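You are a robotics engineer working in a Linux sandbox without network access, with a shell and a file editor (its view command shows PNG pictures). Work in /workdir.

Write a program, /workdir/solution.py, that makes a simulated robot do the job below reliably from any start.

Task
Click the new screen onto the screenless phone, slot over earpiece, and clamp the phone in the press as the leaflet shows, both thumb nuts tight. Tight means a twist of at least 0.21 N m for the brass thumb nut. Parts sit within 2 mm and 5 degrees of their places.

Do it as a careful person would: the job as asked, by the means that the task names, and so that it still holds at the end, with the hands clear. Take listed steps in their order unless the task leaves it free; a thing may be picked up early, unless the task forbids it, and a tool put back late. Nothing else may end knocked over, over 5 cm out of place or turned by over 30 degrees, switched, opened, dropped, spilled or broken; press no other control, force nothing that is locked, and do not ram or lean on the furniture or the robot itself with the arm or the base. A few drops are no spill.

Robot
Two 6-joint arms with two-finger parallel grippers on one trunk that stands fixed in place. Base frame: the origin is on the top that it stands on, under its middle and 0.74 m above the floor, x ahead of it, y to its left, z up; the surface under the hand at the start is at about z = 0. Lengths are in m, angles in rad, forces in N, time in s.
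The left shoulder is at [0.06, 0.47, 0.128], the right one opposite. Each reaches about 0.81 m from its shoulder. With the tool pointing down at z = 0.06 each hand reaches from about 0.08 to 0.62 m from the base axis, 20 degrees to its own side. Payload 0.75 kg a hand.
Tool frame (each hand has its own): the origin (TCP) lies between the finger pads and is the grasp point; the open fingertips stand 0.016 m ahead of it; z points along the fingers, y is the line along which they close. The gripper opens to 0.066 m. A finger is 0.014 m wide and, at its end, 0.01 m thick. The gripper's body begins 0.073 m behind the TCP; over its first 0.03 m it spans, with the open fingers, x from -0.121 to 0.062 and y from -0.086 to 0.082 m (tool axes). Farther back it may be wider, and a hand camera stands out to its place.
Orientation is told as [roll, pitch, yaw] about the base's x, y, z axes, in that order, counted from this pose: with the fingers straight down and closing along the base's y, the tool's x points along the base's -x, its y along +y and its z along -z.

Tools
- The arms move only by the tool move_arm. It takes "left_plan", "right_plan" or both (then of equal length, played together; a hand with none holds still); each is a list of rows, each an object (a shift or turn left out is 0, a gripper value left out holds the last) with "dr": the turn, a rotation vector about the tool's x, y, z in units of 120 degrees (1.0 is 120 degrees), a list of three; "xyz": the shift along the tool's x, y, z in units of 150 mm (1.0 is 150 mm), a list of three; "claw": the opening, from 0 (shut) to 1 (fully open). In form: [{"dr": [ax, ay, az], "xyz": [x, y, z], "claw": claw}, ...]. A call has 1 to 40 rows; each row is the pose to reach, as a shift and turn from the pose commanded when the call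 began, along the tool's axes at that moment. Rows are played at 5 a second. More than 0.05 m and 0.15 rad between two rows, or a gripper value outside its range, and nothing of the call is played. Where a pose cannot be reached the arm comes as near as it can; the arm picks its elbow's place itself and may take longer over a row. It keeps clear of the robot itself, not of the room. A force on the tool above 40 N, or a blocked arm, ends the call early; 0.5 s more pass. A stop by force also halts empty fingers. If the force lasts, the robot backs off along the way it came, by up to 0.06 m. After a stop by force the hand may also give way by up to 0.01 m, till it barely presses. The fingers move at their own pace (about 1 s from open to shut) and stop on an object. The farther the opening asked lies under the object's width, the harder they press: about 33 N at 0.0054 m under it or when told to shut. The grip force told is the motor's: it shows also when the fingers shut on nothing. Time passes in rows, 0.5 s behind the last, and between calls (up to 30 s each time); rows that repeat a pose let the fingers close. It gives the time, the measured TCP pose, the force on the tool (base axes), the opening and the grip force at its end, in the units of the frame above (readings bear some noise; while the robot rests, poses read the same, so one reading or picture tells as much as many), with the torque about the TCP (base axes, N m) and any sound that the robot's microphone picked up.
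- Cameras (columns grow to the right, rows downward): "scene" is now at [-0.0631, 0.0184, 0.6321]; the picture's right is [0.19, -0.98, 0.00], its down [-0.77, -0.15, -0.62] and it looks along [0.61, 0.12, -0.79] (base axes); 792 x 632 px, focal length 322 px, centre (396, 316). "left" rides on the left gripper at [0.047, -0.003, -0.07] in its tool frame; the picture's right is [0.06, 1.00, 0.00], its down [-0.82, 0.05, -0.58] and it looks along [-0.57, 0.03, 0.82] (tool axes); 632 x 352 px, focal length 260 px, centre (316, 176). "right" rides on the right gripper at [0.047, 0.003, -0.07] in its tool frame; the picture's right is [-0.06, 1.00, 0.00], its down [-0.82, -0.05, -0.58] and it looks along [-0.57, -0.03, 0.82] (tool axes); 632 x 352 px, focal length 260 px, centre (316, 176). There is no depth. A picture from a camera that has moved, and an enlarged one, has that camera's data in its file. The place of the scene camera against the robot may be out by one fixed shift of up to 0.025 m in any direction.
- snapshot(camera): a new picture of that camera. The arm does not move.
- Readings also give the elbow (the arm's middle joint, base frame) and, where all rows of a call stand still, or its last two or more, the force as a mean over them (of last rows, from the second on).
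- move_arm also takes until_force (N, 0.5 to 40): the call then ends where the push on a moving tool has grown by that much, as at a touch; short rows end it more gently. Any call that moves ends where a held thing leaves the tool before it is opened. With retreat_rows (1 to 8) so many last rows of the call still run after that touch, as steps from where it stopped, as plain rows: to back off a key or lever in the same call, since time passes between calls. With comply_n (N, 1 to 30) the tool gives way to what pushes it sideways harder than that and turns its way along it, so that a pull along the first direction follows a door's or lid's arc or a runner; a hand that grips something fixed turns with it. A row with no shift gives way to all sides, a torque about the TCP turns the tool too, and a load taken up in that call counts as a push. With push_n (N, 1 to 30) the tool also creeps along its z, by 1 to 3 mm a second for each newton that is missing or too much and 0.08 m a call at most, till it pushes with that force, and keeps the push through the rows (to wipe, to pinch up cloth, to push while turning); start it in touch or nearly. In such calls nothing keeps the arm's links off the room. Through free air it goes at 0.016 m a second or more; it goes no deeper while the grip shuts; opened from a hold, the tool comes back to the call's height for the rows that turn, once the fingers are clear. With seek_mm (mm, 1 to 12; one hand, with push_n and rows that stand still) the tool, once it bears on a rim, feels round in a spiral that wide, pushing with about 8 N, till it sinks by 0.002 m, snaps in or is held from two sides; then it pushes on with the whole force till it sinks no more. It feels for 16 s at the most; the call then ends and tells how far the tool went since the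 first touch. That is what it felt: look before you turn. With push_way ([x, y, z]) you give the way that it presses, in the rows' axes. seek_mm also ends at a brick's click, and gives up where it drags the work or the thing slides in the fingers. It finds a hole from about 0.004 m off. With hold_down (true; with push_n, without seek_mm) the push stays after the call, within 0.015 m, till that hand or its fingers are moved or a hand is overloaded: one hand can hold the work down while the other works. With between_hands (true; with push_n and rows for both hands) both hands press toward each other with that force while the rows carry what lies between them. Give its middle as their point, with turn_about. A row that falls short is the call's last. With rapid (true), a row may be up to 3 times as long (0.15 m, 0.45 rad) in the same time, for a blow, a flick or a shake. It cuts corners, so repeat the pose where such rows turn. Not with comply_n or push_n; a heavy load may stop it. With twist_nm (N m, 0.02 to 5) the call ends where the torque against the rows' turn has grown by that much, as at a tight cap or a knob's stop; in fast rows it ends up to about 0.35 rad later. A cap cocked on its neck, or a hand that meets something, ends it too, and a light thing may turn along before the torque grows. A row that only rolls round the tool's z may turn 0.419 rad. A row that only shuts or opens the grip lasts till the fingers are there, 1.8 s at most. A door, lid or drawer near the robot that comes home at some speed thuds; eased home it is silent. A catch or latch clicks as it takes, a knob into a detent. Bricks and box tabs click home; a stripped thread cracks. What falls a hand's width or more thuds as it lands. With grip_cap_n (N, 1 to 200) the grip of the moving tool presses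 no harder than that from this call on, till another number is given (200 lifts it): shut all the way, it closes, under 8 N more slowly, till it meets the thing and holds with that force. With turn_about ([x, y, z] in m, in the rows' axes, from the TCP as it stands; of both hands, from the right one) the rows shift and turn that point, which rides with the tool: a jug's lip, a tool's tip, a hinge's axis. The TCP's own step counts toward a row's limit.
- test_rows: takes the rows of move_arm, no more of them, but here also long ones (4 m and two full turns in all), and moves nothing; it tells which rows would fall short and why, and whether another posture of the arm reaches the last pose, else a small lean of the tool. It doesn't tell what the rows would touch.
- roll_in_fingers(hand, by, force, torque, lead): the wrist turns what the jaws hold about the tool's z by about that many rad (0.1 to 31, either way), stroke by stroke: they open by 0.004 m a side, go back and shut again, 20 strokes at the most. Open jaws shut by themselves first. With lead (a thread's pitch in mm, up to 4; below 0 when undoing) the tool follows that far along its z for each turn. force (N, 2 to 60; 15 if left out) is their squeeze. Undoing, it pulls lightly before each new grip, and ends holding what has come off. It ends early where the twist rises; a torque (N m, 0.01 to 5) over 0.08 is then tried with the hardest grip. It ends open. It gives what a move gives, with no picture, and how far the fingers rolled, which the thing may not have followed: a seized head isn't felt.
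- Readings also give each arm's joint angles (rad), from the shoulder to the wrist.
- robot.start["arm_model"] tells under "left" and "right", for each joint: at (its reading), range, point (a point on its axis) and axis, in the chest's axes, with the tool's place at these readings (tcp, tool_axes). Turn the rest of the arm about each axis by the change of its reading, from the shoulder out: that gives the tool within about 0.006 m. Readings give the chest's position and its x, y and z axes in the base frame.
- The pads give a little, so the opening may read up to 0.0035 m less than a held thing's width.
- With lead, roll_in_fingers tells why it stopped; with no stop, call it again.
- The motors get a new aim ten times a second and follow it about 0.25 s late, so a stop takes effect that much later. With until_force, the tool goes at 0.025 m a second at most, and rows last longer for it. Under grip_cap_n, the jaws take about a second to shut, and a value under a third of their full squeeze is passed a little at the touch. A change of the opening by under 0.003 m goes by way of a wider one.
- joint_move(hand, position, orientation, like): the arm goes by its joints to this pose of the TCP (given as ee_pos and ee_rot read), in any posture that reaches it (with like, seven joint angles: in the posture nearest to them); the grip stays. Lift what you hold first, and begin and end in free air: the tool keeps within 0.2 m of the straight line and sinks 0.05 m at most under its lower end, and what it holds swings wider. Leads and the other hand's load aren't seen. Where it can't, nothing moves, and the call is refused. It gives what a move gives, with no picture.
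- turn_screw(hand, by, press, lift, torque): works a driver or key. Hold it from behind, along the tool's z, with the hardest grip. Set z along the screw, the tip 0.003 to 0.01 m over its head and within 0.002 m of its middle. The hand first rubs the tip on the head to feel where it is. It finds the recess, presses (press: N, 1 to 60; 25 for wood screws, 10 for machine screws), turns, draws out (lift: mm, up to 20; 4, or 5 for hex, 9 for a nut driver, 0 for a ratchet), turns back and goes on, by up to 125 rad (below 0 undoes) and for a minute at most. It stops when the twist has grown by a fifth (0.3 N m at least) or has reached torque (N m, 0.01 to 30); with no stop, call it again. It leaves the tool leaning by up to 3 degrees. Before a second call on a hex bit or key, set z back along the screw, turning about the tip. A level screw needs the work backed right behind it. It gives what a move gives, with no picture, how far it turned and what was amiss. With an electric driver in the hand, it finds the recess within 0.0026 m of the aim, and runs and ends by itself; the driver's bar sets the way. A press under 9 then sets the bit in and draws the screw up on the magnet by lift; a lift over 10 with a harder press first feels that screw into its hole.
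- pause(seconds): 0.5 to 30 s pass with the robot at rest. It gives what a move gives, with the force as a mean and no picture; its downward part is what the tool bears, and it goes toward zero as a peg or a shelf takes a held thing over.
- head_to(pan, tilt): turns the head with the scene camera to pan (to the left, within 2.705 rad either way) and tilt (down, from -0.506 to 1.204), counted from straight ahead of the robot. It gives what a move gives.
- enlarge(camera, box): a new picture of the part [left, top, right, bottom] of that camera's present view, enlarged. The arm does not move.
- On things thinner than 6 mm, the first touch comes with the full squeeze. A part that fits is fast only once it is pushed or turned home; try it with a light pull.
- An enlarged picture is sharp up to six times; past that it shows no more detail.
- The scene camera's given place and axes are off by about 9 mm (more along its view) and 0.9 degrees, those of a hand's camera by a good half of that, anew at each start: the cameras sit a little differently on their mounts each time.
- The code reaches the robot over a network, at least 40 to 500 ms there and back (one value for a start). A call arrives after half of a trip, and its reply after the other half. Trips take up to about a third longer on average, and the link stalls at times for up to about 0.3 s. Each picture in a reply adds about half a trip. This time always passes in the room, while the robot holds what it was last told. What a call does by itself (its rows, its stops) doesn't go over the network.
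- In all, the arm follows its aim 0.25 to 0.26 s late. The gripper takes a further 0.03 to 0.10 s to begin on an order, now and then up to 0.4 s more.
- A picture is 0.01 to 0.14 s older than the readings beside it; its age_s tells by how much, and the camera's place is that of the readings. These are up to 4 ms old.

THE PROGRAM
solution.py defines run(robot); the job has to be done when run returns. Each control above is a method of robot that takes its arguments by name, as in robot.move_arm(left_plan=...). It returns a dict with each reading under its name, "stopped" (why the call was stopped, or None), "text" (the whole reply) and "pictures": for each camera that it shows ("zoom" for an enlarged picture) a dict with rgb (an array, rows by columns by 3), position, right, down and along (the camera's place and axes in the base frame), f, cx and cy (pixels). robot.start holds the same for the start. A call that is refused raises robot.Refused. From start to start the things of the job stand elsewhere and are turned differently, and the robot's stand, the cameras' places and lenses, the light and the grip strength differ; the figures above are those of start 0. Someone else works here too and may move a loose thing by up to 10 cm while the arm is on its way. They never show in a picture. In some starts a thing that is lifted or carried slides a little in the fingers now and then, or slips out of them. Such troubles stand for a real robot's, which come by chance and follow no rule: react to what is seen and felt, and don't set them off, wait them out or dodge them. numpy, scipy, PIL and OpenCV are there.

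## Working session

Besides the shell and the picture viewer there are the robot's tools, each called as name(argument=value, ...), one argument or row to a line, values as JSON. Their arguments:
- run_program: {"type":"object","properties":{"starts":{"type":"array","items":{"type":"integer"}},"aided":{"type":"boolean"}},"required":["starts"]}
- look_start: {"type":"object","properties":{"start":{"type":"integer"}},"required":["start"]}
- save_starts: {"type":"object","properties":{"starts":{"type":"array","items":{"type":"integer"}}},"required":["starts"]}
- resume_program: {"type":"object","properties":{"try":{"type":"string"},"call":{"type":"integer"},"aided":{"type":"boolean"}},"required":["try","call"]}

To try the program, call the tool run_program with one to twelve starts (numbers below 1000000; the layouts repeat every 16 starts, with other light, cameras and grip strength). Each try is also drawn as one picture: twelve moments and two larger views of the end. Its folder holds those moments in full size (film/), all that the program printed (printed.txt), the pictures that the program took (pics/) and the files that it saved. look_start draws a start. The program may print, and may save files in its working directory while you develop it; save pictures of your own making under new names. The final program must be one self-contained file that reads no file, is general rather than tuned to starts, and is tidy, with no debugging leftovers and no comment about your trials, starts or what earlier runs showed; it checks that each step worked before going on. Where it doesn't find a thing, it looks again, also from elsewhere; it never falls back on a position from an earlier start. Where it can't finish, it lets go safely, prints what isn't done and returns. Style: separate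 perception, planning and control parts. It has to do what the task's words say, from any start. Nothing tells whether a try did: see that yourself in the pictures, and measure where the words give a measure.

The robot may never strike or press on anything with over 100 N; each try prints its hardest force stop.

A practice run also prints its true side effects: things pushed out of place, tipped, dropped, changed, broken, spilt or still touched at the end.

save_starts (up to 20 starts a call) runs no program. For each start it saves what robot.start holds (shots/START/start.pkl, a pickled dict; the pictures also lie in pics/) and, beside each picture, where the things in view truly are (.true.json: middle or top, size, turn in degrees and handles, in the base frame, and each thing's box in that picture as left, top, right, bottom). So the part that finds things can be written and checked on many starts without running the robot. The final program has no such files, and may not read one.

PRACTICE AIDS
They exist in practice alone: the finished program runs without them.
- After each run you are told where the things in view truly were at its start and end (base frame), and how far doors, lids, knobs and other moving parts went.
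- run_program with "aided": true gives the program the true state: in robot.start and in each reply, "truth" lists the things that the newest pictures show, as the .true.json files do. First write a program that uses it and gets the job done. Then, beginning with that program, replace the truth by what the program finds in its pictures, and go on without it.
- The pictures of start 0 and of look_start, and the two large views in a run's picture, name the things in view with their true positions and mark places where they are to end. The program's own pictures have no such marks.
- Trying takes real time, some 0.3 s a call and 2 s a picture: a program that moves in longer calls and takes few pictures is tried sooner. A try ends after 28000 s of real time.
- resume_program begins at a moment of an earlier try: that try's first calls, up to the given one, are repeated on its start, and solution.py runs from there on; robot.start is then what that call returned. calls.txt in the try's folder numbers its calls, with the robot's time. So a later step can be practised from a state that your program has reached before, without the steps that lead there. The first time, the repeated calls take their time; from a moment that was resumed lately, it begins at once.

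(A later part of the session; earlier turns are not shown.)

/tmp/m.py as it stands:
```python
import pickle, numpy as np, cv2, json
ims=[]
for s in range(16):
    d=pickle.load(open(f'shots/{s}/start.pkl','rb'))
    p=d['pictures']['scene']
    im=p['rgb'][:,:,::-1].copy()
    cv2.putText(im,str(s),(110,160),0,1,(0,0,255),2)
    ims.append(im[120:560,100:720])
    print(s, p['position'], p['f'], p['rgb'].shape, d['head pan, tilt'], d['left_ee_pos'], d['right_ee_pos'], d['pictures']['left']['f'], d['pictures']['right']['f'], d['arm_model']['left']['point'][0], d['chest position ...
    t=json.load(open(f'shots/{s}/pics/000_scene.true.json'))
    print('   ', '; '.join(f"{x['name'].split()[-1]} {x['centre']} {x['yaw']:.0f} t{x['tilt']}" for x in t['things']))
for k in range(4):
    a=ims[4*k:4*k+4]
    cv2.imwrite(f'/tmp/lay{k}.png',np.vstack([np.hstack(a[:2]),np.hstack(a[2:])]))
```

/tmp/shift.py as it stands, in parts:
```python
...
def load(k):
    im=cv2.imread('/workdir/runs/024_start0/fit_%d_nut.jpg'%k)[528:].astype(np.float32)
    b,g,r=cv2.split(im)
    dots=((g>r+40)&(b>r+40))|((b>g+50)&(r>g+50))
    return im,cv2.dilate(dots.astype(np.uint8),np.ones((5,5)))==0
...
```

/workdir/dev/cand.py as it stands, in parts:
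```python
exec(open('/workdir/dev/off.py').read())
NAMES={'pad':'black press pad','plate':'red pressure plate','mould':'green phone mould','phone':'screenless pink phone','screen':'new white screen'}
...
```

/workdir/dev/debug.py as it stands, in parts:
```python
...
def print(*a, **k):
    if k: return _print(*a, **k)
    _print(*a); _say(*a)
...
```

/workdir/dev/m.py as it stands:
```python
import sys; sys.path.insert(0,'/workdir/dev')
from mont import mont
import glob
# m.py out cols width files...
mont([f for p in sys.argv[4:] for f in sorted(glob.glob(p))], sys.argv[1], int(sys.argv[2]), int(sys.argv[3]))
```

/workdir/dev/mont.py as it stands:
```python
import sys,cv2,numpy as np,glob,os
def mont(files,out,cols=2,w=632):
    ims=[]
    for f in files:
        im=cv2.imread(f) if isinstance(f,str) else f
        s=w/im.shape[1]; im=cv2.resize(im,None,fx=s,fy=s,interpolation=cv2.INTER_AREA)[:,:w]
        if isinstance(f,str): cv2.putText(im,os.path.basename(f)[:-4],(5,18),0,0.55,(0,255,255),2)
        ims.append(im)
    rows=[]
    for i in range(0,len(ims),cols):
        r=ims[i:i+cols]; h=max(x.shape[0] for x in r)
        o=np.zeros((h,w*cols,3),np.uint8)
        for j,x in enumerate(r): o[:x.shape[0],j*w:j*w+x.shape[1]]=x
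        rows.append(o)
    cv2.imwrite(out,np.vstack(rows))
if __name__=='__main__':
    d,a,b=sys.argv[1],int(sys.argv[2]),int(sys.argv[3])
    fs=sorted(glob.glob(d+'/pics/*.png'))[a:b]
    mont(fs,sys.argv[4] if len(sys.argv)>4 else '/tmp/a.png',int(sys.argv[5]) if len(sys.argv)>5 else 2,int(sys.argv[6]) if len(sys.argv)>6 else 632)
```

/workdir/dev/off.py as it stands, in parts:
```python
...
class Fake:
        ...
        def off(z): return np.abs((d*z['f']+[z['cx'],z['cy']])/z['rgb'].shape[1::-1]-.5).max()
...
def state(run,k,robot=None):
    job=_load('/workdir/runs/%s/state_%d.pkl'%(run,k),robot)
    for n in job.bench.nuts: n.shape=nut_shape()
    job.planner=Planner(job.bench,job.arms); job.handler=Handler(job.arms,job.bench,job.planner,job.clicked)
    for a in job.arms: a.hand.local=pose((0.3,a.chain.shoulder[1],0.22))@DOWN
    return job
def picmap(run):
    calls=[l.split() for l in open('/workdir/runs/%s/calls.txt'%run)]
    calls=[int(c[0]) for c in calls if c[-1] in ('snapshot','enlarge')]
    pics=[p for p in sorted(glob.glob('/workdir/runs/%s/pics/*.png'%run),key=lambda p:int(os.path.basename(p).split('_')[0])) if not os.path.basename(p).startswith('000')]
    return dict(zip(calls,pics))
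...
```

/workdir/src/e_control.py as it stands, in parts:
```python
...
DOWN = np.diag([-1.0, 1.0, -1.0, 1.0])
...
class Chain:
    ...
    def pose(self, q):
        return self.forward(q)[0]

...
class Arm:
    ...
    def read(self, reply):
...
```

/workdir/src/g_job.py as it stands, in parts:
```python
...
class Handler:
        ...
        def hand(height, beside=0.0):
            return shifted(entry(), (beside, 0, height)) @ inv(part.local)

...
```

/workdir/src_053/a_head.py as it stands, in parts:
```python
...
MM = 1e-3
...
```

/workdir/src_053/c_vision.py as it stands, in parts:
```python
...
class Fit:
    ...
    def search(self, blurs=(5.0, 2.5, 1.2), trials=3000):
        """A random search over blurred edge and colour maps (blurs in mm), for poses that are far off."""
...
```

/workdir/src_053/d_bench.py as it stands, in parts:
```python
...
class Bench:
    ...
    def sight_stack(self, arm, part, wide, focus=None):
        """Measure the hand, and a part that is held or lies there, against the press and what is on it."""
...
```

```bash
cd /workdir && cat src/c_vision.py | sed -n 1,270p
```

```text
# =============================================================================
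# Perception
# =============================================================================

def ramp(x, low, high):
    return np.clip((x - low) / (high - low), 0, 1)


class View:
    """One picture and the camera body that took it. Only the latest maps made from pictures are kept."""

    def __init__(self, picture, camera):
        self.camera = camera
        self.rgb = np.array(picture['rgb'][:, :, :3])
        self.f = float(picture['f'])
        self.centre = np.array([picture['cx'], picture['cy']], float) - 0.5
        self.size = np.array(self.rgb.shape[1::-1])

    def project(self, points):
        local = apply(inv(self.camera.world), points)
        depth = np.maximum(local[..., 2], 1e-3)
        return self.centre + self.f * local[..., :2] / depth[..., None], local

    def inside(self, pixels, margin=3):
        return np.all((pixels >= margin) & (pixels <= self.size - 1 - margin), axis=-1)

    @lru_cache(maxsize=4)
    def smooth(self, sigma):
        return cv2.GaussianBlur(self.rgb.astype(np.float32), (0, 0), sigma)

    @lru_cache(maxsize=12)
    def colour(self, name):
        """How much each pixel (0 to 1) belongs to a colour class."""
        r, g, b = np.moveaxis(self.smooth(0.7), 2, 0) + 6
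        value = np.maximum(np.maximum(r, g), b)
        light = max(np.percentile(value, 85), 120)
        warmth = (r - b) / value
        if name == 'green':
            out = ramp((g - r) / g, 0.15, 0.3) * ramp((g - b) / g, 0.03, 0.12)
        elif name == 'red':
            out = ramp((r - g) / r, 0.47, 0.57)
        elif name == 'brass':
            out = ramp((g - b) / g, 0.32, 0.44) * ramp((r - g) / r, 0.55, 0.47) * ramp((r - g) / r, -0.15, -0.05)
        elif name == 'brass or glare':
            out = np.maximum(self.colour('brass'), ramp(g, 240, 250) * ramp(g - r, -16, -9))
        elif name == 'dark':
            out = ramp(value / light, 0.53, 0.21) * ramp(np.abs(warmth), 0.5, 0.35)
        elif name == 'dim':
            out = ramp(value / light, 0.75, 0.5) * ramp(np.abs(warmth), 0.5, 0.35)
        elif name == 'white':
            out = ramp(np.minimum(g, b) / light, 0.55, 0.8)
        else:
            usual = np.percentile(warmth[value > 0.6 * light], 75)
            out = ramp(usual - warmth, 0.06, 0.12) * ramp(value / light, 0.35, 0.45) * ramp((g - r) / g, 0.25, 0.15)
        return out.astype(np.float32)

    @lru_cache(maxsize=2)
    def ridges(self):
        """Edge strength (0 to 1) for eight directions of the edge's normal."""
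        image = self.smooth(1.0)
        scale = 8 * (image.mean(axis=2, keepdims=True) + 40)
        gx, gy = cv2.Sobel(image, -1, 1, 0) / scale, cv2.Sobel(image, -1, 0, 1) / scale
        xx, xy, yy = (np.einsum('vuc,vuc->vu', a, b) for a, b in ((gx, gx), (gx, gy), (gy, gy)))
        maps = []
        for cos, sin in np.float32([(np.cos(a), np.sin(a)) for a in np.arange(8) * np.pi / 8]):
            across = np.maximum(xx * cos ** 2 + xy * (2 * cos * sin) + yy * sin ** 2, 0)
            strength = np.maximum(np.sqrt(across) - 1.5 * np.sqrt(np.maximum(xx + yy - across, 0)) - 0.008, 0)
            maps.append(strength / (strength + 0.03))
        return maps


def hidden(points, eye, bodies):
    """Which of the points the bodies' solids hide from the eye."""
    out = np.zeros(len(points), bool)
    for body in bodies:
        T = inv(body.world)
        start, end = apply(T, points), apply(T, eye)
        for planes in body.shape.solids:
            a = start @ planes[:, :3].T + planes[:, 3] + 0.12 * MM
            b = planes[:, :3] @ end + planes[:, 3] + 0.12 * MM
            if np.all(b < 0):
                continue
            cross = a / np.where(np.abs(a - b) < 1e-12, 1e-12, a - b)
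            enter = np.where(a > 0, np.where(b > 0, 2.0, cross), 0.0).max(axis=1)
            leave = np.where((a <= 0) & (b > 0), cross, 1.0).min(axis=1)
            out |= enter < leave
    return out


def patch_points(view, body, box, blockers):
    """The visible ones of 21 points on a colour patch (x0, x1, y0, y1) of a body."""
    grid = [(x * MM, y * MM, body.shape.top) for x in np.linspace(*box[:2], 7) for y in np.linspace(*box[2:], 3)]
    points = apply(body.world, grid)
    others = [other for other in blockers if other is not body]
    return points[view.inside(view.project(points)[0]) & ~hidden(points, view.camera.world[:3, 3], others)]


def colour_share(view, body, blockers):
    """The share of a body's visible patches that have their colour."""
    shares, weights = [], []
    for name, weight, *box in body.shape.patches:
        u, v = view.project(patch_points(view, body, box, blockers))[0].round().astype(int).T
        if weight > 0 and len(u):
            shares.append(view.colour(name)[v, u].mean())
            weights.append(weight * len(u))
    return float(np.average(shares, weights=weights)) if shares else 0.0


def outline_match(view, body, colour):
    """How well (0 to 1) a body's outline and the pixels of a colour round about cover each other."""
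    mask = np.zeros(view.size[::-1], np.uint8)
    for corners in body.shape.corners:
        cv2.fillConvexPoly(mask, cv2.convexHull(np.int32(view.project(apply(body.world, corners))[0].round())), 1)
    near = cv2.dilate(mask, np.ones((int(np.sqrt(mask.sum()) / 2) + 1,) * 2, np.uint8)) > 0
    drawn, seen = mask[near], view.colour(colour)[near]
    return float(np.minimum(drawn, seen).sum() / max(np.maximum(drawn, seen).sum(), 1))


class Sight:
    """The edges of one body that one view should show."""

    def __init__(self, view, body, blockers):
        self.view, self.body = view, body
        eye = view.camera.world[:3, 3]
        edges = body.shape.edges_from(apply(inv(body.world), eye))
        points = apply(body.world, edges[:, :3])
        pixels, local = view.project(points)
        keep = np.flatnonzero(view.inside(pixels) & (local[:, 2] > 0.01))
        self.index = keep[~hidden(points[keep], eye, set(blockers) | {body})]
        self.edges = edges[self.index]
        self.found = np.zeros((len(self.index), 2))
        self.trust = np.zeros(len(self.index))
        self.update()

    def update(self):
        T = self.body.world
        self.points = apply(T, self.edges[:, :3])
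        self.pixels, local = self.view.project(self.points)
        ahead = self.view.project(self.points + 1e-4 * self.edges[:, 3:6] @ T[:3, :3].T)[0] - self.pixels
        self.tangent = ahead / np.maximum(np.linalg.norm(ahead, axis=1, keepdims=True), 1e-9)
        self.normal = np.c_[-self.tangent[:, 1], self.tangent[:, 0]]
        self.per_mm = self.view.f * MM / np.maximum(local[:, 2], 0.01)

    def measure(self, reach):
        """Look across each edge, up to reach (mm), for the nearest clear step in colour."""
        if not len(self.edges):
            return
        window = np.maximum(reach * self.per_mm, 1.5)
        step = max(0.5, window.max() / 24)
        offsets = step * np.arange(-int(window.max() / step) - 3, int(window.max() / step) + 4)
        image = self.view.smooth(0.6 if step < 1 else 1.2)
        across = self.pixels[:, None] + offsets[None, :, None] * self.normal[:, None]
        strips = []
        for along in (-1.5, 0.0, 1.5):
            at = (across + along * self.tangent[:, None]).astype(np.float32)
            strips.append(cv2.remap(image, at[..., 0], at[..., 1], cv2.INTER_CUBIC, borderMode=cv2.BORDER_REPLICATE))
        profile = sum(strips) / 3
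        slope = np.gradient(profile, step, axis=1)
        contrast = self.edges[:, 6:9]
        strength = np.where(contrast.any(axis=1)[:, None], np.einsum('nlc,nc->nl', slope, contrast),
                            np.linalg.norm(slope, axis=2))
        askew = np.linalg.norm(strips[2] - strips[0], axis=2) / 3
        clear = np.maximum(strength - askew - 1.5, 0) / (profile.mean(axis=2) + 40)
        clear = clear / (clear + 0.04)
        peak = np.zeros(strength.shape, bool)
        peak[:, 1:-1] = (strength[:, 1:-1] >= strength[:, :-2]) & (strength[:, 1:-1] > strength[:, 2:])
        peak &= (np.abs(offsets) <= window[:, None]) & self.view.inside(across, 1)
        worth = peak * clear * np.exp(-(offsets / window[:, None]) ** 2)
        rows, best = np.arange(len(worth)), np.clip(worth.argmax(axis=1), 1, len(offsets) - 2)
        before, middle, after = (strength[rows, best + k] for k in (-1, 0, 1))
        fine = np.clip(0.5 * (before - after) / np.minimum(before - 2 * middle + after, -1e-6), -0.5, 0.5)
        self.found = self.pixels + (offsets[best] + fine * step)[:, None] * self.normal
        self.trust = np.where(worth[rows, best] > 0.05, clear[rows, best], 0.0)

    def misses(self):
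        return np.einsum('ni,ni->n', self.found - self.pixels, self.normal)

    def agreement(self):
        """The share of the expected edges that the picture shows in their place."""
        if len(self.edges) < 8:
            return 0.0
        good = (self.trust > 0) & (np.abs(self.misses()) < np.maximum(0.9, 0.35 * self.per_mm))
        return float(np.average(good, weights=self.edges[:, 9]))


def image_motion(view, body, points, free):
    """How the points' pixels move with each free body's six pose numbers."""
    camera = view.camera.world
    local = apply(inv(camera), points)
    depth = np.maximum(local[:, 2], 0.01)
    lens = np.zeros((len(points), 2, 3))
    lens[:, 0, 0] = lens[:, 1, 1] = view.f / depth
    lens[:, :, 2] = -view.f * local[:, :2] / depth[:, None] ** 2
    lens = lens @ camera[:3, :3].T
    J = np.zeros((len(points), 2, 6 * len(free)))
    for k, mover in enumerate(free):
        sign = int(body.rides_on(mover)) - int(view.camera.rides_on(mover))
        if sign:
            T = mover.world
            J[:, :, 6 * k:6 * k + 3] = sign * lens @ T[:3, :3]
            J[:, :, 6 * k + 3:6 * k + 6] = sign * np.cross((points - T[:3, 3])[:, None], lens) @ T[:3, :3]
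    return J


class Fit:
    """Moves free bodies until their shapes lie on the pictures.

    pairs lists (view, body); free maps a body to the spread of its pose about
    where it is now; blockers are the bodies that may hide edges.
    """

    def __init__(self, pairs, free, blockers):
        self.pairs, self.free, self.blockers = pairs, list(free), blockers
        self.start = [body.local.copy() for body in self.free]
        self.sigma = np.concatenate([free[body] for body in self.free])
        self.sights = []

    def offset(self):
        return np.concatenate([between(T, body.local) for T, body in zip(self.start, self.free)])

    def step(self, change):
        for k, body in enumerate(self.free):
            body.local = moved(body.local, change[6 * k:6 * k + 6])

    def undo(self):
        for T, body in zip(self.start, self.free):
            body.local = T.copy()

    def look(self):
        self.sights = [Sight(view, body, self.blockers) for view, body in self.pairs]
        return self.sights

    def search(self, blurs=(5.0, 2.5, 1.2), trials=3000):
        """A random search over blurred edge and colour maps (blurs in mm), for poses that are far off."""
        rng = np.random.default_rng(0)
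        width = None
        for blur in blurs:
            terms = [term for sight in self.look() for term in self._search_terms(sight, blur)]
            if not terms:
                break
            stiffness = sum(np.einsum('nia,nib->ab', J, J) / scale ** 2 for _, _, J, _, _, scale in terms)
            stiffness /= sum(len(term[1]) for term in terms)
            for reach, count in ((width, 2 * trials), (blur, trials)):
                precision = np.diag(self.sigma ** -2.0) + (stiffness / reach ** 2 if reach else 0)
                root = np.linalg.cholesky(np.linalg.inv(precision))
                if reach == width:
                    best = np.zeros(len(self.sigma))
                changes = best + np.vstack([0 * best, rng.standard_normal((count, len(best))) @ root.T])
                score = -0.006 * (((changes + self.offset()) / self.sigma) ** 2).sum(axis=1)
                score += self._search_score(terms, changes.astype(np.float32))
                best = changes[score.argmax()]
            self.step(best)
            width = blur * 1.1
        return self

    def _search_terms(self, sight, blur):
        view, body = sight.view, sight.body
        if len(sight.edges) < 6:
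            return
        scale = float(np.median(sight.per_mm))
        shrink = max(1, int(blur * scale / 2))
        sigma = max(0.6 * blur * scale / shrink, 0.6)

        def soften(image, grow):
            if grow:
                image = cv2.dilate(image, np.ones((2 * int(0.4 * blur * scale) + 1,) * 2, np.uint8))
            small = cv2.resize(image, None, fx=1 / shrink, fy=1 / shrink, interpolation=cv2.INTER_AREA)
            return cv2.GaussianBlur(small, (0, 0), sigma)

        def term(maps, layer, points, weights):
```

```bash
cd /workdir/runs/054_start403; python3 ../../dev/m.py /tmp/a.png 2 1000 fit_027_stack.jpg fit_031_stack.jpg fit_024_held.jpg fit_097_stack.jpg
```

```text
(no output)
```

View /tmp/a.png

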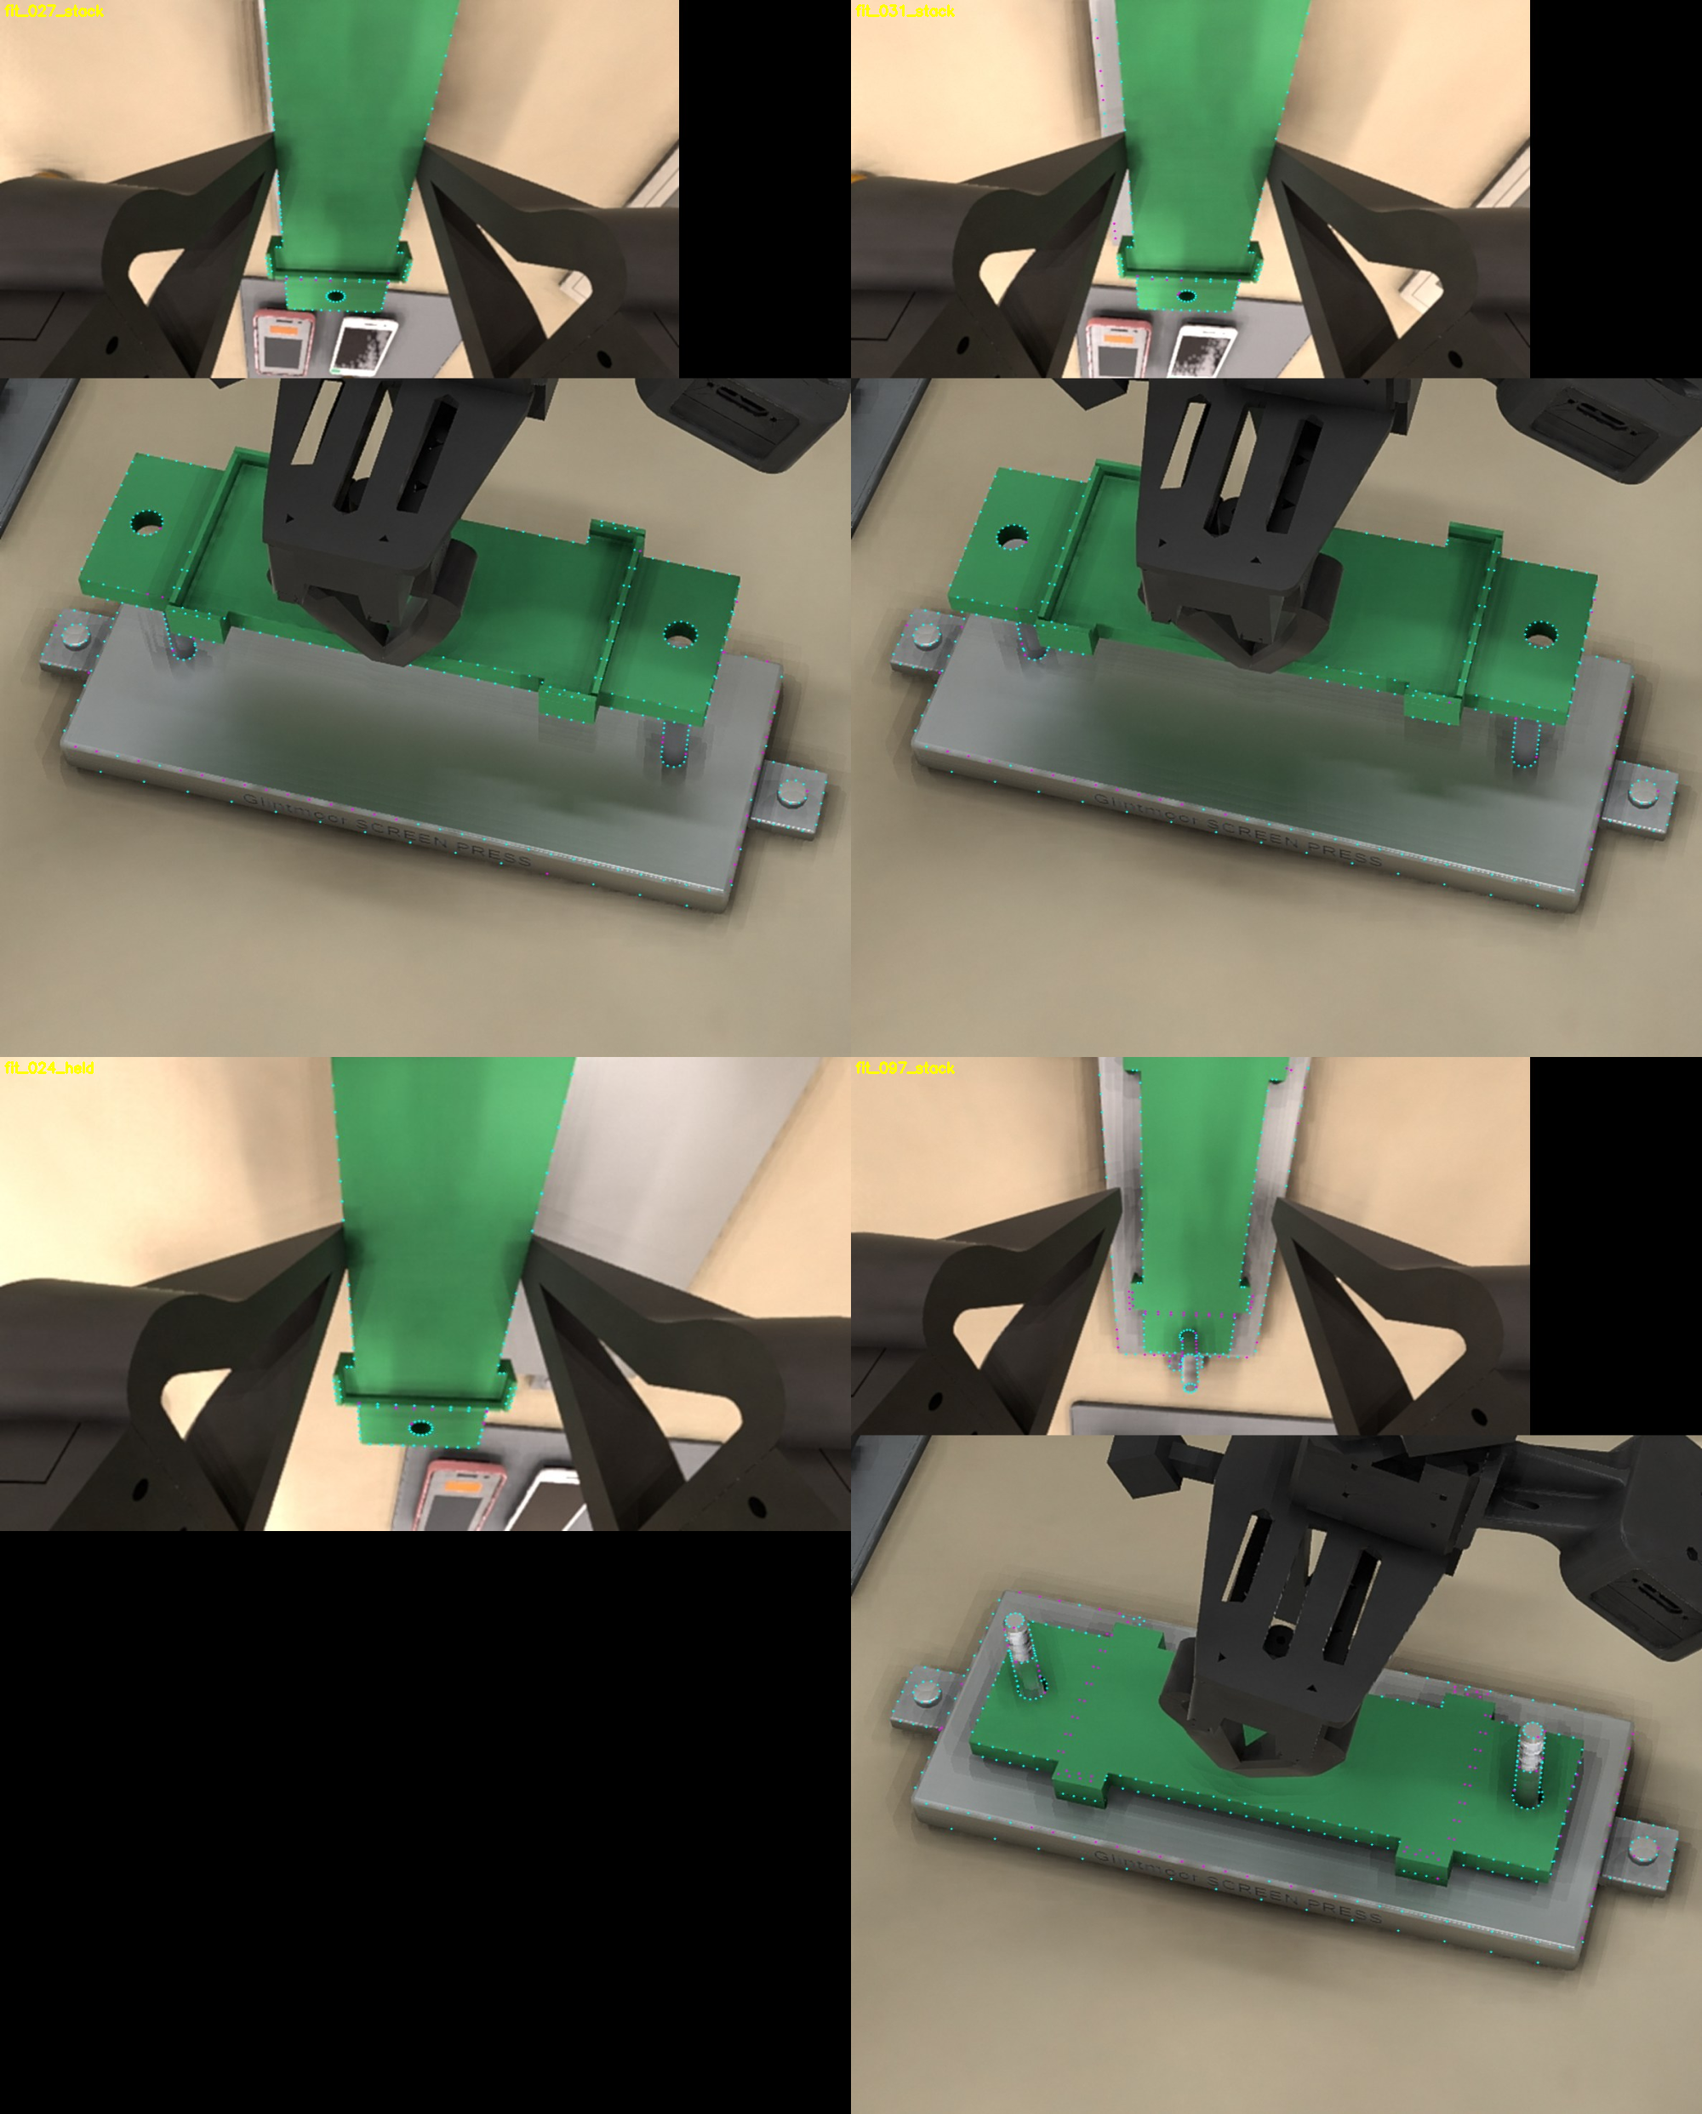

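```bash
cd /workdir && sed -n 270,330p src/c_vision.py; cat dev/off.py; sed -n 40,84p dev/debug.py
```

```text
        def term(maps, layer, points, weights):
            pixels = (view.project(points)[0] + 0.5) / shrink
            return maps, pixels, image_motion(view, body, points, self.free) / shrink, layer, weights, scale / shrink

        some = slice(None, None, max(1, len(sight.edges) // 120))
        layer = np.round(np.arctan2(sight.normal[some, 1], sight.normal[some, 0]) * 8 / np.pi).astype(int) % 8
        weights = sight.edges[some, 9]
        ridges = np.array([soften(ridge, True) for ridge in view.ridges()])
        yield term(ridges, layer, sight.points[some], weights / weights.sum())
        for name, weight, *box in body.shape.patches:
            points = patch_points(view, body, box, self.blockers)
            if len(points):
                yield term(soften(view.colour(name), False)[None], 0, points, np.full(len(points), weight / 35))

    @staticmethod
    def _search_score(terms, changes):
        score = 0
        for maps, pixels, J, layer, weights, _ in terms:
            at = (np.float32(pixels.reshape(-1)) + changes @ np.float32(J.reshape(-1, J.shape[2]).T)).astype(np.int32)
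            u, v = np.clip(at[:, 0::2], 0, maps.shape[2] - 1), np.clip(at[:, 1::2], 0, maps.shape[1] - 1)
            score = score + maps[layer, v, u] @ weights
        return score

    def refine(self, reaches=(3.0, 2.0, 1.2, 0.8, 0.5, 0.5)):
        """Robust least squares on the edges, in ever narrower windows (mm)."""
        for k, reach in enumerate(reaches):
            if k in (0, len(reaches) - 2):
                self.look()
            for sight in self.sights:
                sight.measure(reach)
            for _ in range(3):
                H, g = np.diag(self.sigma ** -2.0), -self.offset() / self.sigma ** 2
                for sight in self.sights:
                    motion = image_motion(sight.view, sight.body, sight.points, self.free)
                    J = np.einsum('ni,nia->na', sight.normal, motion)
                    miss, weight = sight.misses(), self.weights(sight, reach)
                    H, g = H + J.T @ (J * weight[:, None]), g + J.T @ (weight * miss)
                self.step(np.linalg.solve(H, g))
                for sight in self.sights:
                    sight.update()
        return self

    @staticmethod
    def weights(sight, reach):
        soft = np.maximum(0.35 * reach * sight.per_mm, 0.45)
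        noise = 0.5 ** 2 + (0.2 * sight.per_mm) ** 2
        return sight.trust * sight.edges[:, 9] / noise / (1 + (sight.misses() / soft) ** 2)

    def agreement(self, body=None, view=None):
        """The worst agreement among the sights of this body or view that show enough."""
        shares = [s.agreement() for s in self.sights
                  if body in (None, s.body) and view in (None, s.view) and len(s.edges) >= 8]
        return min(shares, default=0.0)

    def overall(self, view, bodies):
        """The agreement of all that a view should show of these bodies, or None if that is too little."""
        sights = [s for s in self.sights if s.view is view and s.body in bodies]
        counts = [len(s.edges) * (len(s.edges) >= 8) for s in sights]
        return float(np.average([s.agreement() for s in sights], weights=counts)) if sum(counts) >= 25 else None


import sys; sys.path.insert(0,'/workdir/dev')
from util import *
import time, os
os.chdir('/tmp')
exec(srcs(*sorted(glob.glob('/workdir/src/*.py'))))
exec(open('/workdir/dev/debug.py').read())
def _say(*a): _print('[%.0fs]' % (_time.time()-_n['t0']), *a, flush=True)
print=_print
class Fake:
    """answers pictures from a run's stored ones"""
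    def __init__(s, run, scene, zooms):
        s.scene=load('/workdir/runs/%s/pics/%03d_scene'%(run,scene)); s.zooms=[load('/workdir/runs/%s/pics/%03d_zoom'%(run,k)) for k in zooms]
    def snapshot(s, camera): return {'pictures':{'scene':s.scene}}
    def enlarge(s, camera, box):
        c=np.array([(box[0]+box[2])/2,(box[1]+box[3])/2]); d=(c-[s.scene['cx'],s.scene['cy']])/s.scene['f']
        def off(z): return np.abs((d*z['f']+[z['cx'],z['cy']])/z['rgb'].shape[1::-1]-.5).max()
        z=min(s.zooms,key=off) if s.zooms else None
        return {'pictures':{'zoom':z if z is not None and off(z)<.42 else s.scene}}
def state(run,k,robot=None):
    job=_load('/workdir/runs/%s/state_%d.pkl'%(run,k),robot)
    for n in job.bench.nuts: n.shape=nut_shape()
    job.planner=Planner(job.bench,job.arms); job.handler=Handler(job.arms,job.bench,job.planner,job.clicked)
    for a in job.arms: a.hand.local=pose((0.3,a.chain.shoulder[1],0.22))@DOWN
    return job
def picmap(run):
    calls=[l.split() for l in open('/workdir/runs/%s/calls.txt'%run)]
    calls=[int(c[0]) for c in calls if c[-1] in ('snapshot','enlarge')]
    pics=[p for p in sorted(glob.glob('/workdir/runs/%s/pics/*.png'%run),key=lambda p:int(os.path.basename(p).split('_')[0])) if not os.path.basename(p).startswith('000')]
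    return dict(zip(calls,pics))
class Replay(Fake):
    """the scene picture before a call and the zooms since"""
    def __init__(s, run, call):
        m=picmap(run); k=max(c for c in m if c<=call and 'scene' in m[c])
        s.scene=load(m[k]); s.zooms=[load(m[c]) for c in m if k<c<=call and 'zoom' in m[c]]
        im = cv2.resize(np.clip(v.rgb[:, :, ::-1], 0, 255).astype(np.uint8), None, fx=1.5, fy=1.5, interpolation=cv2.INTER_CUBIC)
        for s in fit.sights:
            if s.view is v:
                good = (s.trust > 0) & (np.abs(s.misses()) < np.maximum(0.9, 0.35 * s.per_mm))
                for p, g in zip(s.pixels, good):
                    q = (p + 0.5) * 1.5 - 0.5
                    cv2.circle(im, (int(q[0] * 16), int(q[1] * 16)), 16, (255, 255, 0) if g else (255, 0, 255), -1, cv2.LINE_AA, 4)
        ims.append(im)
    w = max(i.shape[1] for i in ims)
    cv2.imwrite('fit_%03d_%s.jpg' % (_n['calls'], tag), np.vstack([np.pad(i, ((0, 0), (0, w - i.shape[1]), (0, 0))) for i in ims]), [1, 88])
_last = {}
def _wrap(cls, name, after=None, before=None):
    f = getattr(cls, name)
    def g(self, *a, **k):
        b = before(self, *a, **k) if before else None
        out = f(self, *a, **k)
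        if after: after(self, out, b, *a, **k)
        return out
    setattr(cls, name, g)
_wrap(Fit, 'refine', lambda s, o, b, *a, **k: _last.update(fit=s))
def _agree(fit):
    return ' '.join('%s%s:%.2f/%d' % ('c.' if s.view.camera.parent else 'f.', s.body.name, s.agreement(), len(s.edges)) for s in fit.sights if len(s.edges) >= 8)
def _sight_before(s, arm, *a, **k):
    part = a[0] if a else None
    return arm.hand.world.copy(), (part.local.copy() if part else None)
def _sight_after(tag):
    def f(s, out, b, arm, *a, **k):
        fit = _last['fit']; _draw(fit, tag); part = a[0] if a else None
        _say(tag, part.name if part else '', out, k, 'hand moved', _d(between(b[0], arm.hand.world)), 'err', _d(arm.error.at(arm.q)))
        _say('      ', _agree(fit))
        if tag == 'nut': _say('       nut in press', _p(inv(s.press.world) @ part.world), 'moved', _d(between(b[1], part.local)))
        if tag == 'stack':
            _say('       part moved', _d(between(b[1], part.local)), 'in press', _p(inv(s.press.world) @ part.world), 'in hand', _p(DOWN @ inv(arm.hand.world) @ part.world))
            far = [v for v, _ in fit.pairs if v.camera is s.scene]; close = [v for v, _ in fit.pairs if v.camera is not s.scene]
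            if far and out and False:
                T0 = part.world.copy(); f2 = Fit([(far[0], part)] + [(far[0], x) for x in s.stack if x is not part], {part: spread(20, 20, 5, 5 if part.shape.symmetry else .01), s.scene: spread(5, 5, 1, 1)}, s.blockers()).refine((1, .8, .5, .5))
                _say('       scene-only shift (base)', (part.world - T0)[:3, 3] * 1e3, 'rot', between(T0, part.world)[3:] / DEG); f2.undo()
        if tag == 'part':
            _say('       tip in part', apply(inv(part.world) @ arm.hand.world, FINGER_TIP) * 1e3)
    return f
_wrap(Bench, 'sight_part', _sight_after('part'), _sight_before)
_wrap(Bench, 'sight_stack', _sight_after('stack'), _sight_before)
_wrap(Bench, 'sight_nut', _sight_after('nut'), _sight_before)
_wrap(Bench, 'align_with_arm', _sight_after('align'), _sight_before)
_wrap(Bench, 'find', lambda s, o, b, part, *a, **k: (_draw(_last['fit'], 'find') if o is not None else 0, _say('find', part.name, o is not None, _p(part.world), _agree(_last['fit']))))
```

```bash
cd /workdir && grep -n "def _p\b\|def _p(\|def _d(\|def _played" -A4 dev/debug.py | head -40; cat > /tmp/slab2.py <<'EOF'
import glob,re,numpy as np
out=[]
for f in sorted(glob.glob('runs/0[3-9]*/log.txt')):
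    L=open(f).read().split('\n'); state=None; seq=[]
    for i,l in enumerate(L):
        m=re.search(r'\] +[lr] (\S+)',l)
        if m: state=m.group(1)
        m=re.search(r'\] stack (mould|pad|plate) (True|False).* err \(([^)]*)\)',l)
        if m:
            e=np.array([float(x) for x in m.group(3).replace('|','').split()])
            cp=re.search(r'c\.press:(\S+)',L[i+1])
            item=(state,m.group(1),e,cp.group(1) if cp else '-',l[1:5])
            if state=='go/bring_over' and (not seq or seq[-1][0] in ('go/let_go',) or len(seq)>1): seq=[]
            seq.append(item)
            if state=='go/let_go' and seq and seq[0][0]=='go/bring_over':
                pre=[s for s in seq if s[0] not in('sink/enter','go/let_go','slide_down/place')]
                k=next((j for j,s in enumerate(seq) if s[0]=='sink/enter'),None)
                if k: out.append((f.split('/')[1],item[1],seq[k-1][4],seq[k-1][2]-item[2],seq[k-1][3]))
                seq=[]
print(len(out))
for n in('mould','pad','plate'):
    d=np.array([o[3] for o in out if o[1]==n]); print(n,len(d),'mean',d.mean(0).round(2),'sd',d.std(0).round(2))
for o in out:
    if abs(o[3][1])>1.2 or abs(o[3][2])>1.8: print(o[0],o[1],o[2],o[3].round(1),o[4])
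EOF
python3 /tmp/slab2.py
```

```text
16:def _p(T):
17-    r = Rotation.from_matrix(T[:3, :3]).as_euler('xyz', degrees=True)
18-    return '(%.1f %.1f %.1f | %.1f %.1f %.1f)' % (*(T[:3, 3] * 1e3), *r)
19:def _d(v):
20-    return '(%.2f %.2f %.2f | %.2f %.2f %.2f)' % (*(v[:3] * 1e3), *(v[3:] / DEG))
21-class _Robot:
22-    def __init__(s, r): s._r = r; s.start = r.start; s.Refused = r.Refused
23-    def __getattr__(s, k):
--
86:def _played(s, out, b, aims, claw=None, **k):
87-    _log.append((s.side, _n['calls'], _sys._getframe(2).f_code.co_name, np.array(aims), s.q.copy(), s.bias.copy(), s.reply[s.side + '_force']))
88-    _say('   ', s.side[0], '/'.join(_sys._getframe(i).f_code.co_name for i in (2, 3, 4, 5) if _sys._getframe(i).f_code.co_name not in ('g', 'follow', '_dropping_play')), len(aims), 'rows; at', _p(s.hand.world @ DOWN), 'lag', np.round((s.q - s.aim - s.sag(s.q)) * 1e3, 1), 'F', s.reply[s.side + '_force'], 'Tz', s.reply[s.side + '_torque'][2], 'gap %.1f' % (s.gap * 1e3))
89-_wrap(Arm, 'play', _played)
90-_wrap(Planner, 'best', lambda s, o, b, part, *a, **k: _say('plan', part.name, None if o is None else ('%.2f' % o.cost, o.arm.side, 'grasp', _p(o.grasp @ DOWN), 'goal', _p(o.goal))))
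204
mould 70 mean [ 0.28 -0.2  -0.72  0.08  0.04  0.06] sd [0.27 0.66 0.98 0.34 0.28 0.2 ]
pad 62 mean [ 0.27 -0.   -0.03 -0.02  0.13 -0.1 ] sd [0.47 0.29 0.43 0.25 0.16 0.2 ]
plate 72 mean [ 0.18 -0.07  0.06  0.07  0.12 -0.05] sd [0.52 0.98 0.5  0.56 0.2  0.21]
040_start117 plate 368  [ 3.8  6.3 -2.4  3.5 -0.3  0.5] -
040_start117 plate 403  [ 0.3  3.5 -2.1  1.9 -0.1  0.1] -
040_start117 plate 890  [ 0.9 -1.7 -0.3 -0.5 -0.1  0.1] -
046_start236 plate 171  [ 0.3 -1.4 -0.3  0.3 -0.1  0.1] 0.56/16
054_start403 mould  63  [ 0.2 -2.5 -4.4  1.1 -1.   0.7] 0.08/13
054_start403 mould 244  [-0.  -1.3 -2.3  0.8  0.2  0.1] 0.64/14
054_start403 mould 497  [-0.1 -1.5 -2.4  0.6 -0.3  0.3] 0.62/13
054_start403 mould 583  [ 0.5 -1.2 -3.2  0.6 -0.6  0.4] 0.64/14
054_start403 mould 675  [ 0.5 -0.8 -2.   0.8 -0.2  0.2] 0.23/13
054_start403 mould 752  [ 0.4 -1.6 -3.4  0.8 -0.8  0.6] 0.69/13
054_start403 mould 1006 [ 0.8 -1.  -2.7  0.8 -0.4  0.2] 0.92/13
054_start403 mould 1176 [ 0.3 -2.1 -3.3  0.3 -0.8  0.5] 0.69/13
054_start403 mould 1260 [ 0.2 -2.  -3.8  0.9 -0.7  0.7] 0.00/13
```

```bash
cd /workdir && cat > /tmp/t403.py <<'EOF'
exec(open('/workdir/dev/off.py').read())
import re
run='054_start403'; m=picmap(run); L=open('/workdir/runs/%s/log.txt'%run).read().split('\n')
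def P(t):
    v=[float(x) for x in t.replace('|','').split()]
    return pose(np.array(v[:3])*MM, Rotation.from_euler('xyz',v[3:],degrees=True).as_rotvec())
class R:
    def snapshot(s,camera): return {'pictures':{camera:load(s.c)}}
    def enlarge(s,camera,box): return {'pictures':{'zoom':load(s.z)}}
r=R(); job=state(run,1,r); b=job.bench; arm=job.arms[0]; b.robot=r; arm.robot=r
arm.learn=lambda: None
for k,bl in zip((-1,1),arm.blades): bl.local=pose((0,k*0.0256,0))
def do(call,wide):
    at=[re.search(r'at \(([^)]*)\)',l).group(1) for l in L if re.search(r'\] +l ',l) and int(l[1:l.index(' ',4) if l[4]!=' ' else 4])<call][-1]
    ih=[re.search(r'in hand \(([^)]*)\)',l).group(1) for l in L if 'in hand' in l and int(l[1:5])<call][-1]
    arm.hand.local=P(at)@DOWN; b.mould.parent=arm.hand; b.mould.local=DOWN@P(ih)
    r.c=m[call-1]; r.z=m[call]
    print('---',call,wide); b.sight_stack(arm,b.mould,wide)
for c in (27,31,35,63,66,69,73): do(c,True)
EOF
python3 /tmp/t403.py 2>&1 | cut -c1-220
```

```text
--- 27 True
[2s] stack mould True {} hand moved (-0.13 -2.23 -1.93 | 0.48 -0.19 0.10) err (-0.00 0.00 -0.04 | 0.08 -0.24 -4.29)
[2s]        c.press:1.00/17 c.mould:0.96/99 f.press:0.73/159 f.mould:0.96/176
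[2s]        part moved (-0.02 0.02 -0.03 | 0.10 -0.09 -0.09) in press (1.1 2.6 76.0 | -0.7 -0.1 179.9) in hand (-4.3 0.1 -17.1 | 0.4 -0.7 0.1)
--- 31 True
[4s] stack mould True {} hand moved (0.29 1.16 1.81 | -0.80 0.29 -0.25) err (-0.00 0.00 -0.04 | 0.08 -0.24 -4.29)
[4s]        c.press:0.91/11 c.mould:0.95/99 f.press:0.75/154 f.mould:0.95/170
[4s]        part moved (-0.07 -0.00 0.08 | -0.56 0.21 0.04) in press (-0.2 -4.7 63.8 | 1.1 0.3 -178.1) in hand (-4.4 0.1 -17.0 | -0.2 -0.5 0.1)
--- 35 True
[6s] stack mould True {} hand moved (-0.08 0.59 1.79 | -1.04 0.42 -0.38) err (-0.00 0.00 -0.04 | 0.08 -0.24 -4.29)
[6s]        c.press:1.00/11 c.mould:0.95/99 f.press:0.79/149 f.mould:0.97/171
[6s]        part moved (-0.07 -0.01 0.21 | -0.65 -0.97 0.03) in press (-0.2 -4.8 60.8 | 0.3 0.1 -178.1) in hand (-4.4 0.1 -17.0 | -0.4 -1.6 0.1)
--- 63 True
[8s] stack mould True {} hand moved (0.82 2.68 3.93 | -1.58 1.17 -0.94) err (-0.00 0.00 -0.04 | 0.08 -0.24 -4.29)
[8s]        c.press:0.83/12 c.mould:0.80/103 f.press:0.76/149 f.mould:0.80/159
[8s]        part moved (-0.05 0.02 0.09 | -0.60 0.14 0.05) in press (0.8 -3.7 62.1 | 1.2 0.9 -179.1) in hand (-2.3 0.1 -13.8 | 0.4 -0.5 0.8)
--- 66 True
[10s] stack mould True {} hand moved (0.48 2.07 3.48 | -1.59 1.09 -0.96) err (-0.00 0.00 -0.04 | 0.08 -0.24 -4.29)
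[10s]        c.press:1.00/12 c.mould:0.82/101 f.press:0.74/147 f.mould:0.78/159
[10s]        part moved (0.31 -0.01 0.10 | -1.00 -0.94 0.01) in press (0.9 -3.6 60.9 | 0.5 0.0 -179.1) in hand (-2.1 0.1 -13.8 | -0.1 -1.5 0.7)
--- 69 True
[11s] stack mould True {} hand moved (0.17 2.32 3.49 | -1.24 1.16 -0.87) err (-0.00 0.00 -0.04 | 0.08 -0.24 -4.29)
[11s]        c.press:1.00/12 c.mould:0.82/102 f.press:0.74/147 f.mould:0.74/162
[11s]        part moved (-0.29 -0.00 0.12 | -0.81 -0.25 -0.03) in press (0.8 -3.8 60.7 | 0.1 -0.0 -179.1) in hand (-2.3 0.1 -13.8 | -0.1 -1.9 0.7)
--- 73 True
[13s] stack mould True {} hand moved (0.19 2.32 3.35 | -1.26 1.09 -0.91) err (-0.00 0.00 -0.04 | 0.08 -0.24 -4.29)
[13s]        c.press:0.92/13 c.mould:0.83/102 f.press:0.74/145 f.mould:0.75/160
[13s]        part moved (0.10 0.00 0.11 | -0.42 -0.17 -0.02) in press (-0.3 -2.7 62.1 | 0.8 0.6 -179.2) in hand (-2.0 0.1 -13.8 | -0.0 -2.0 0.7)
```

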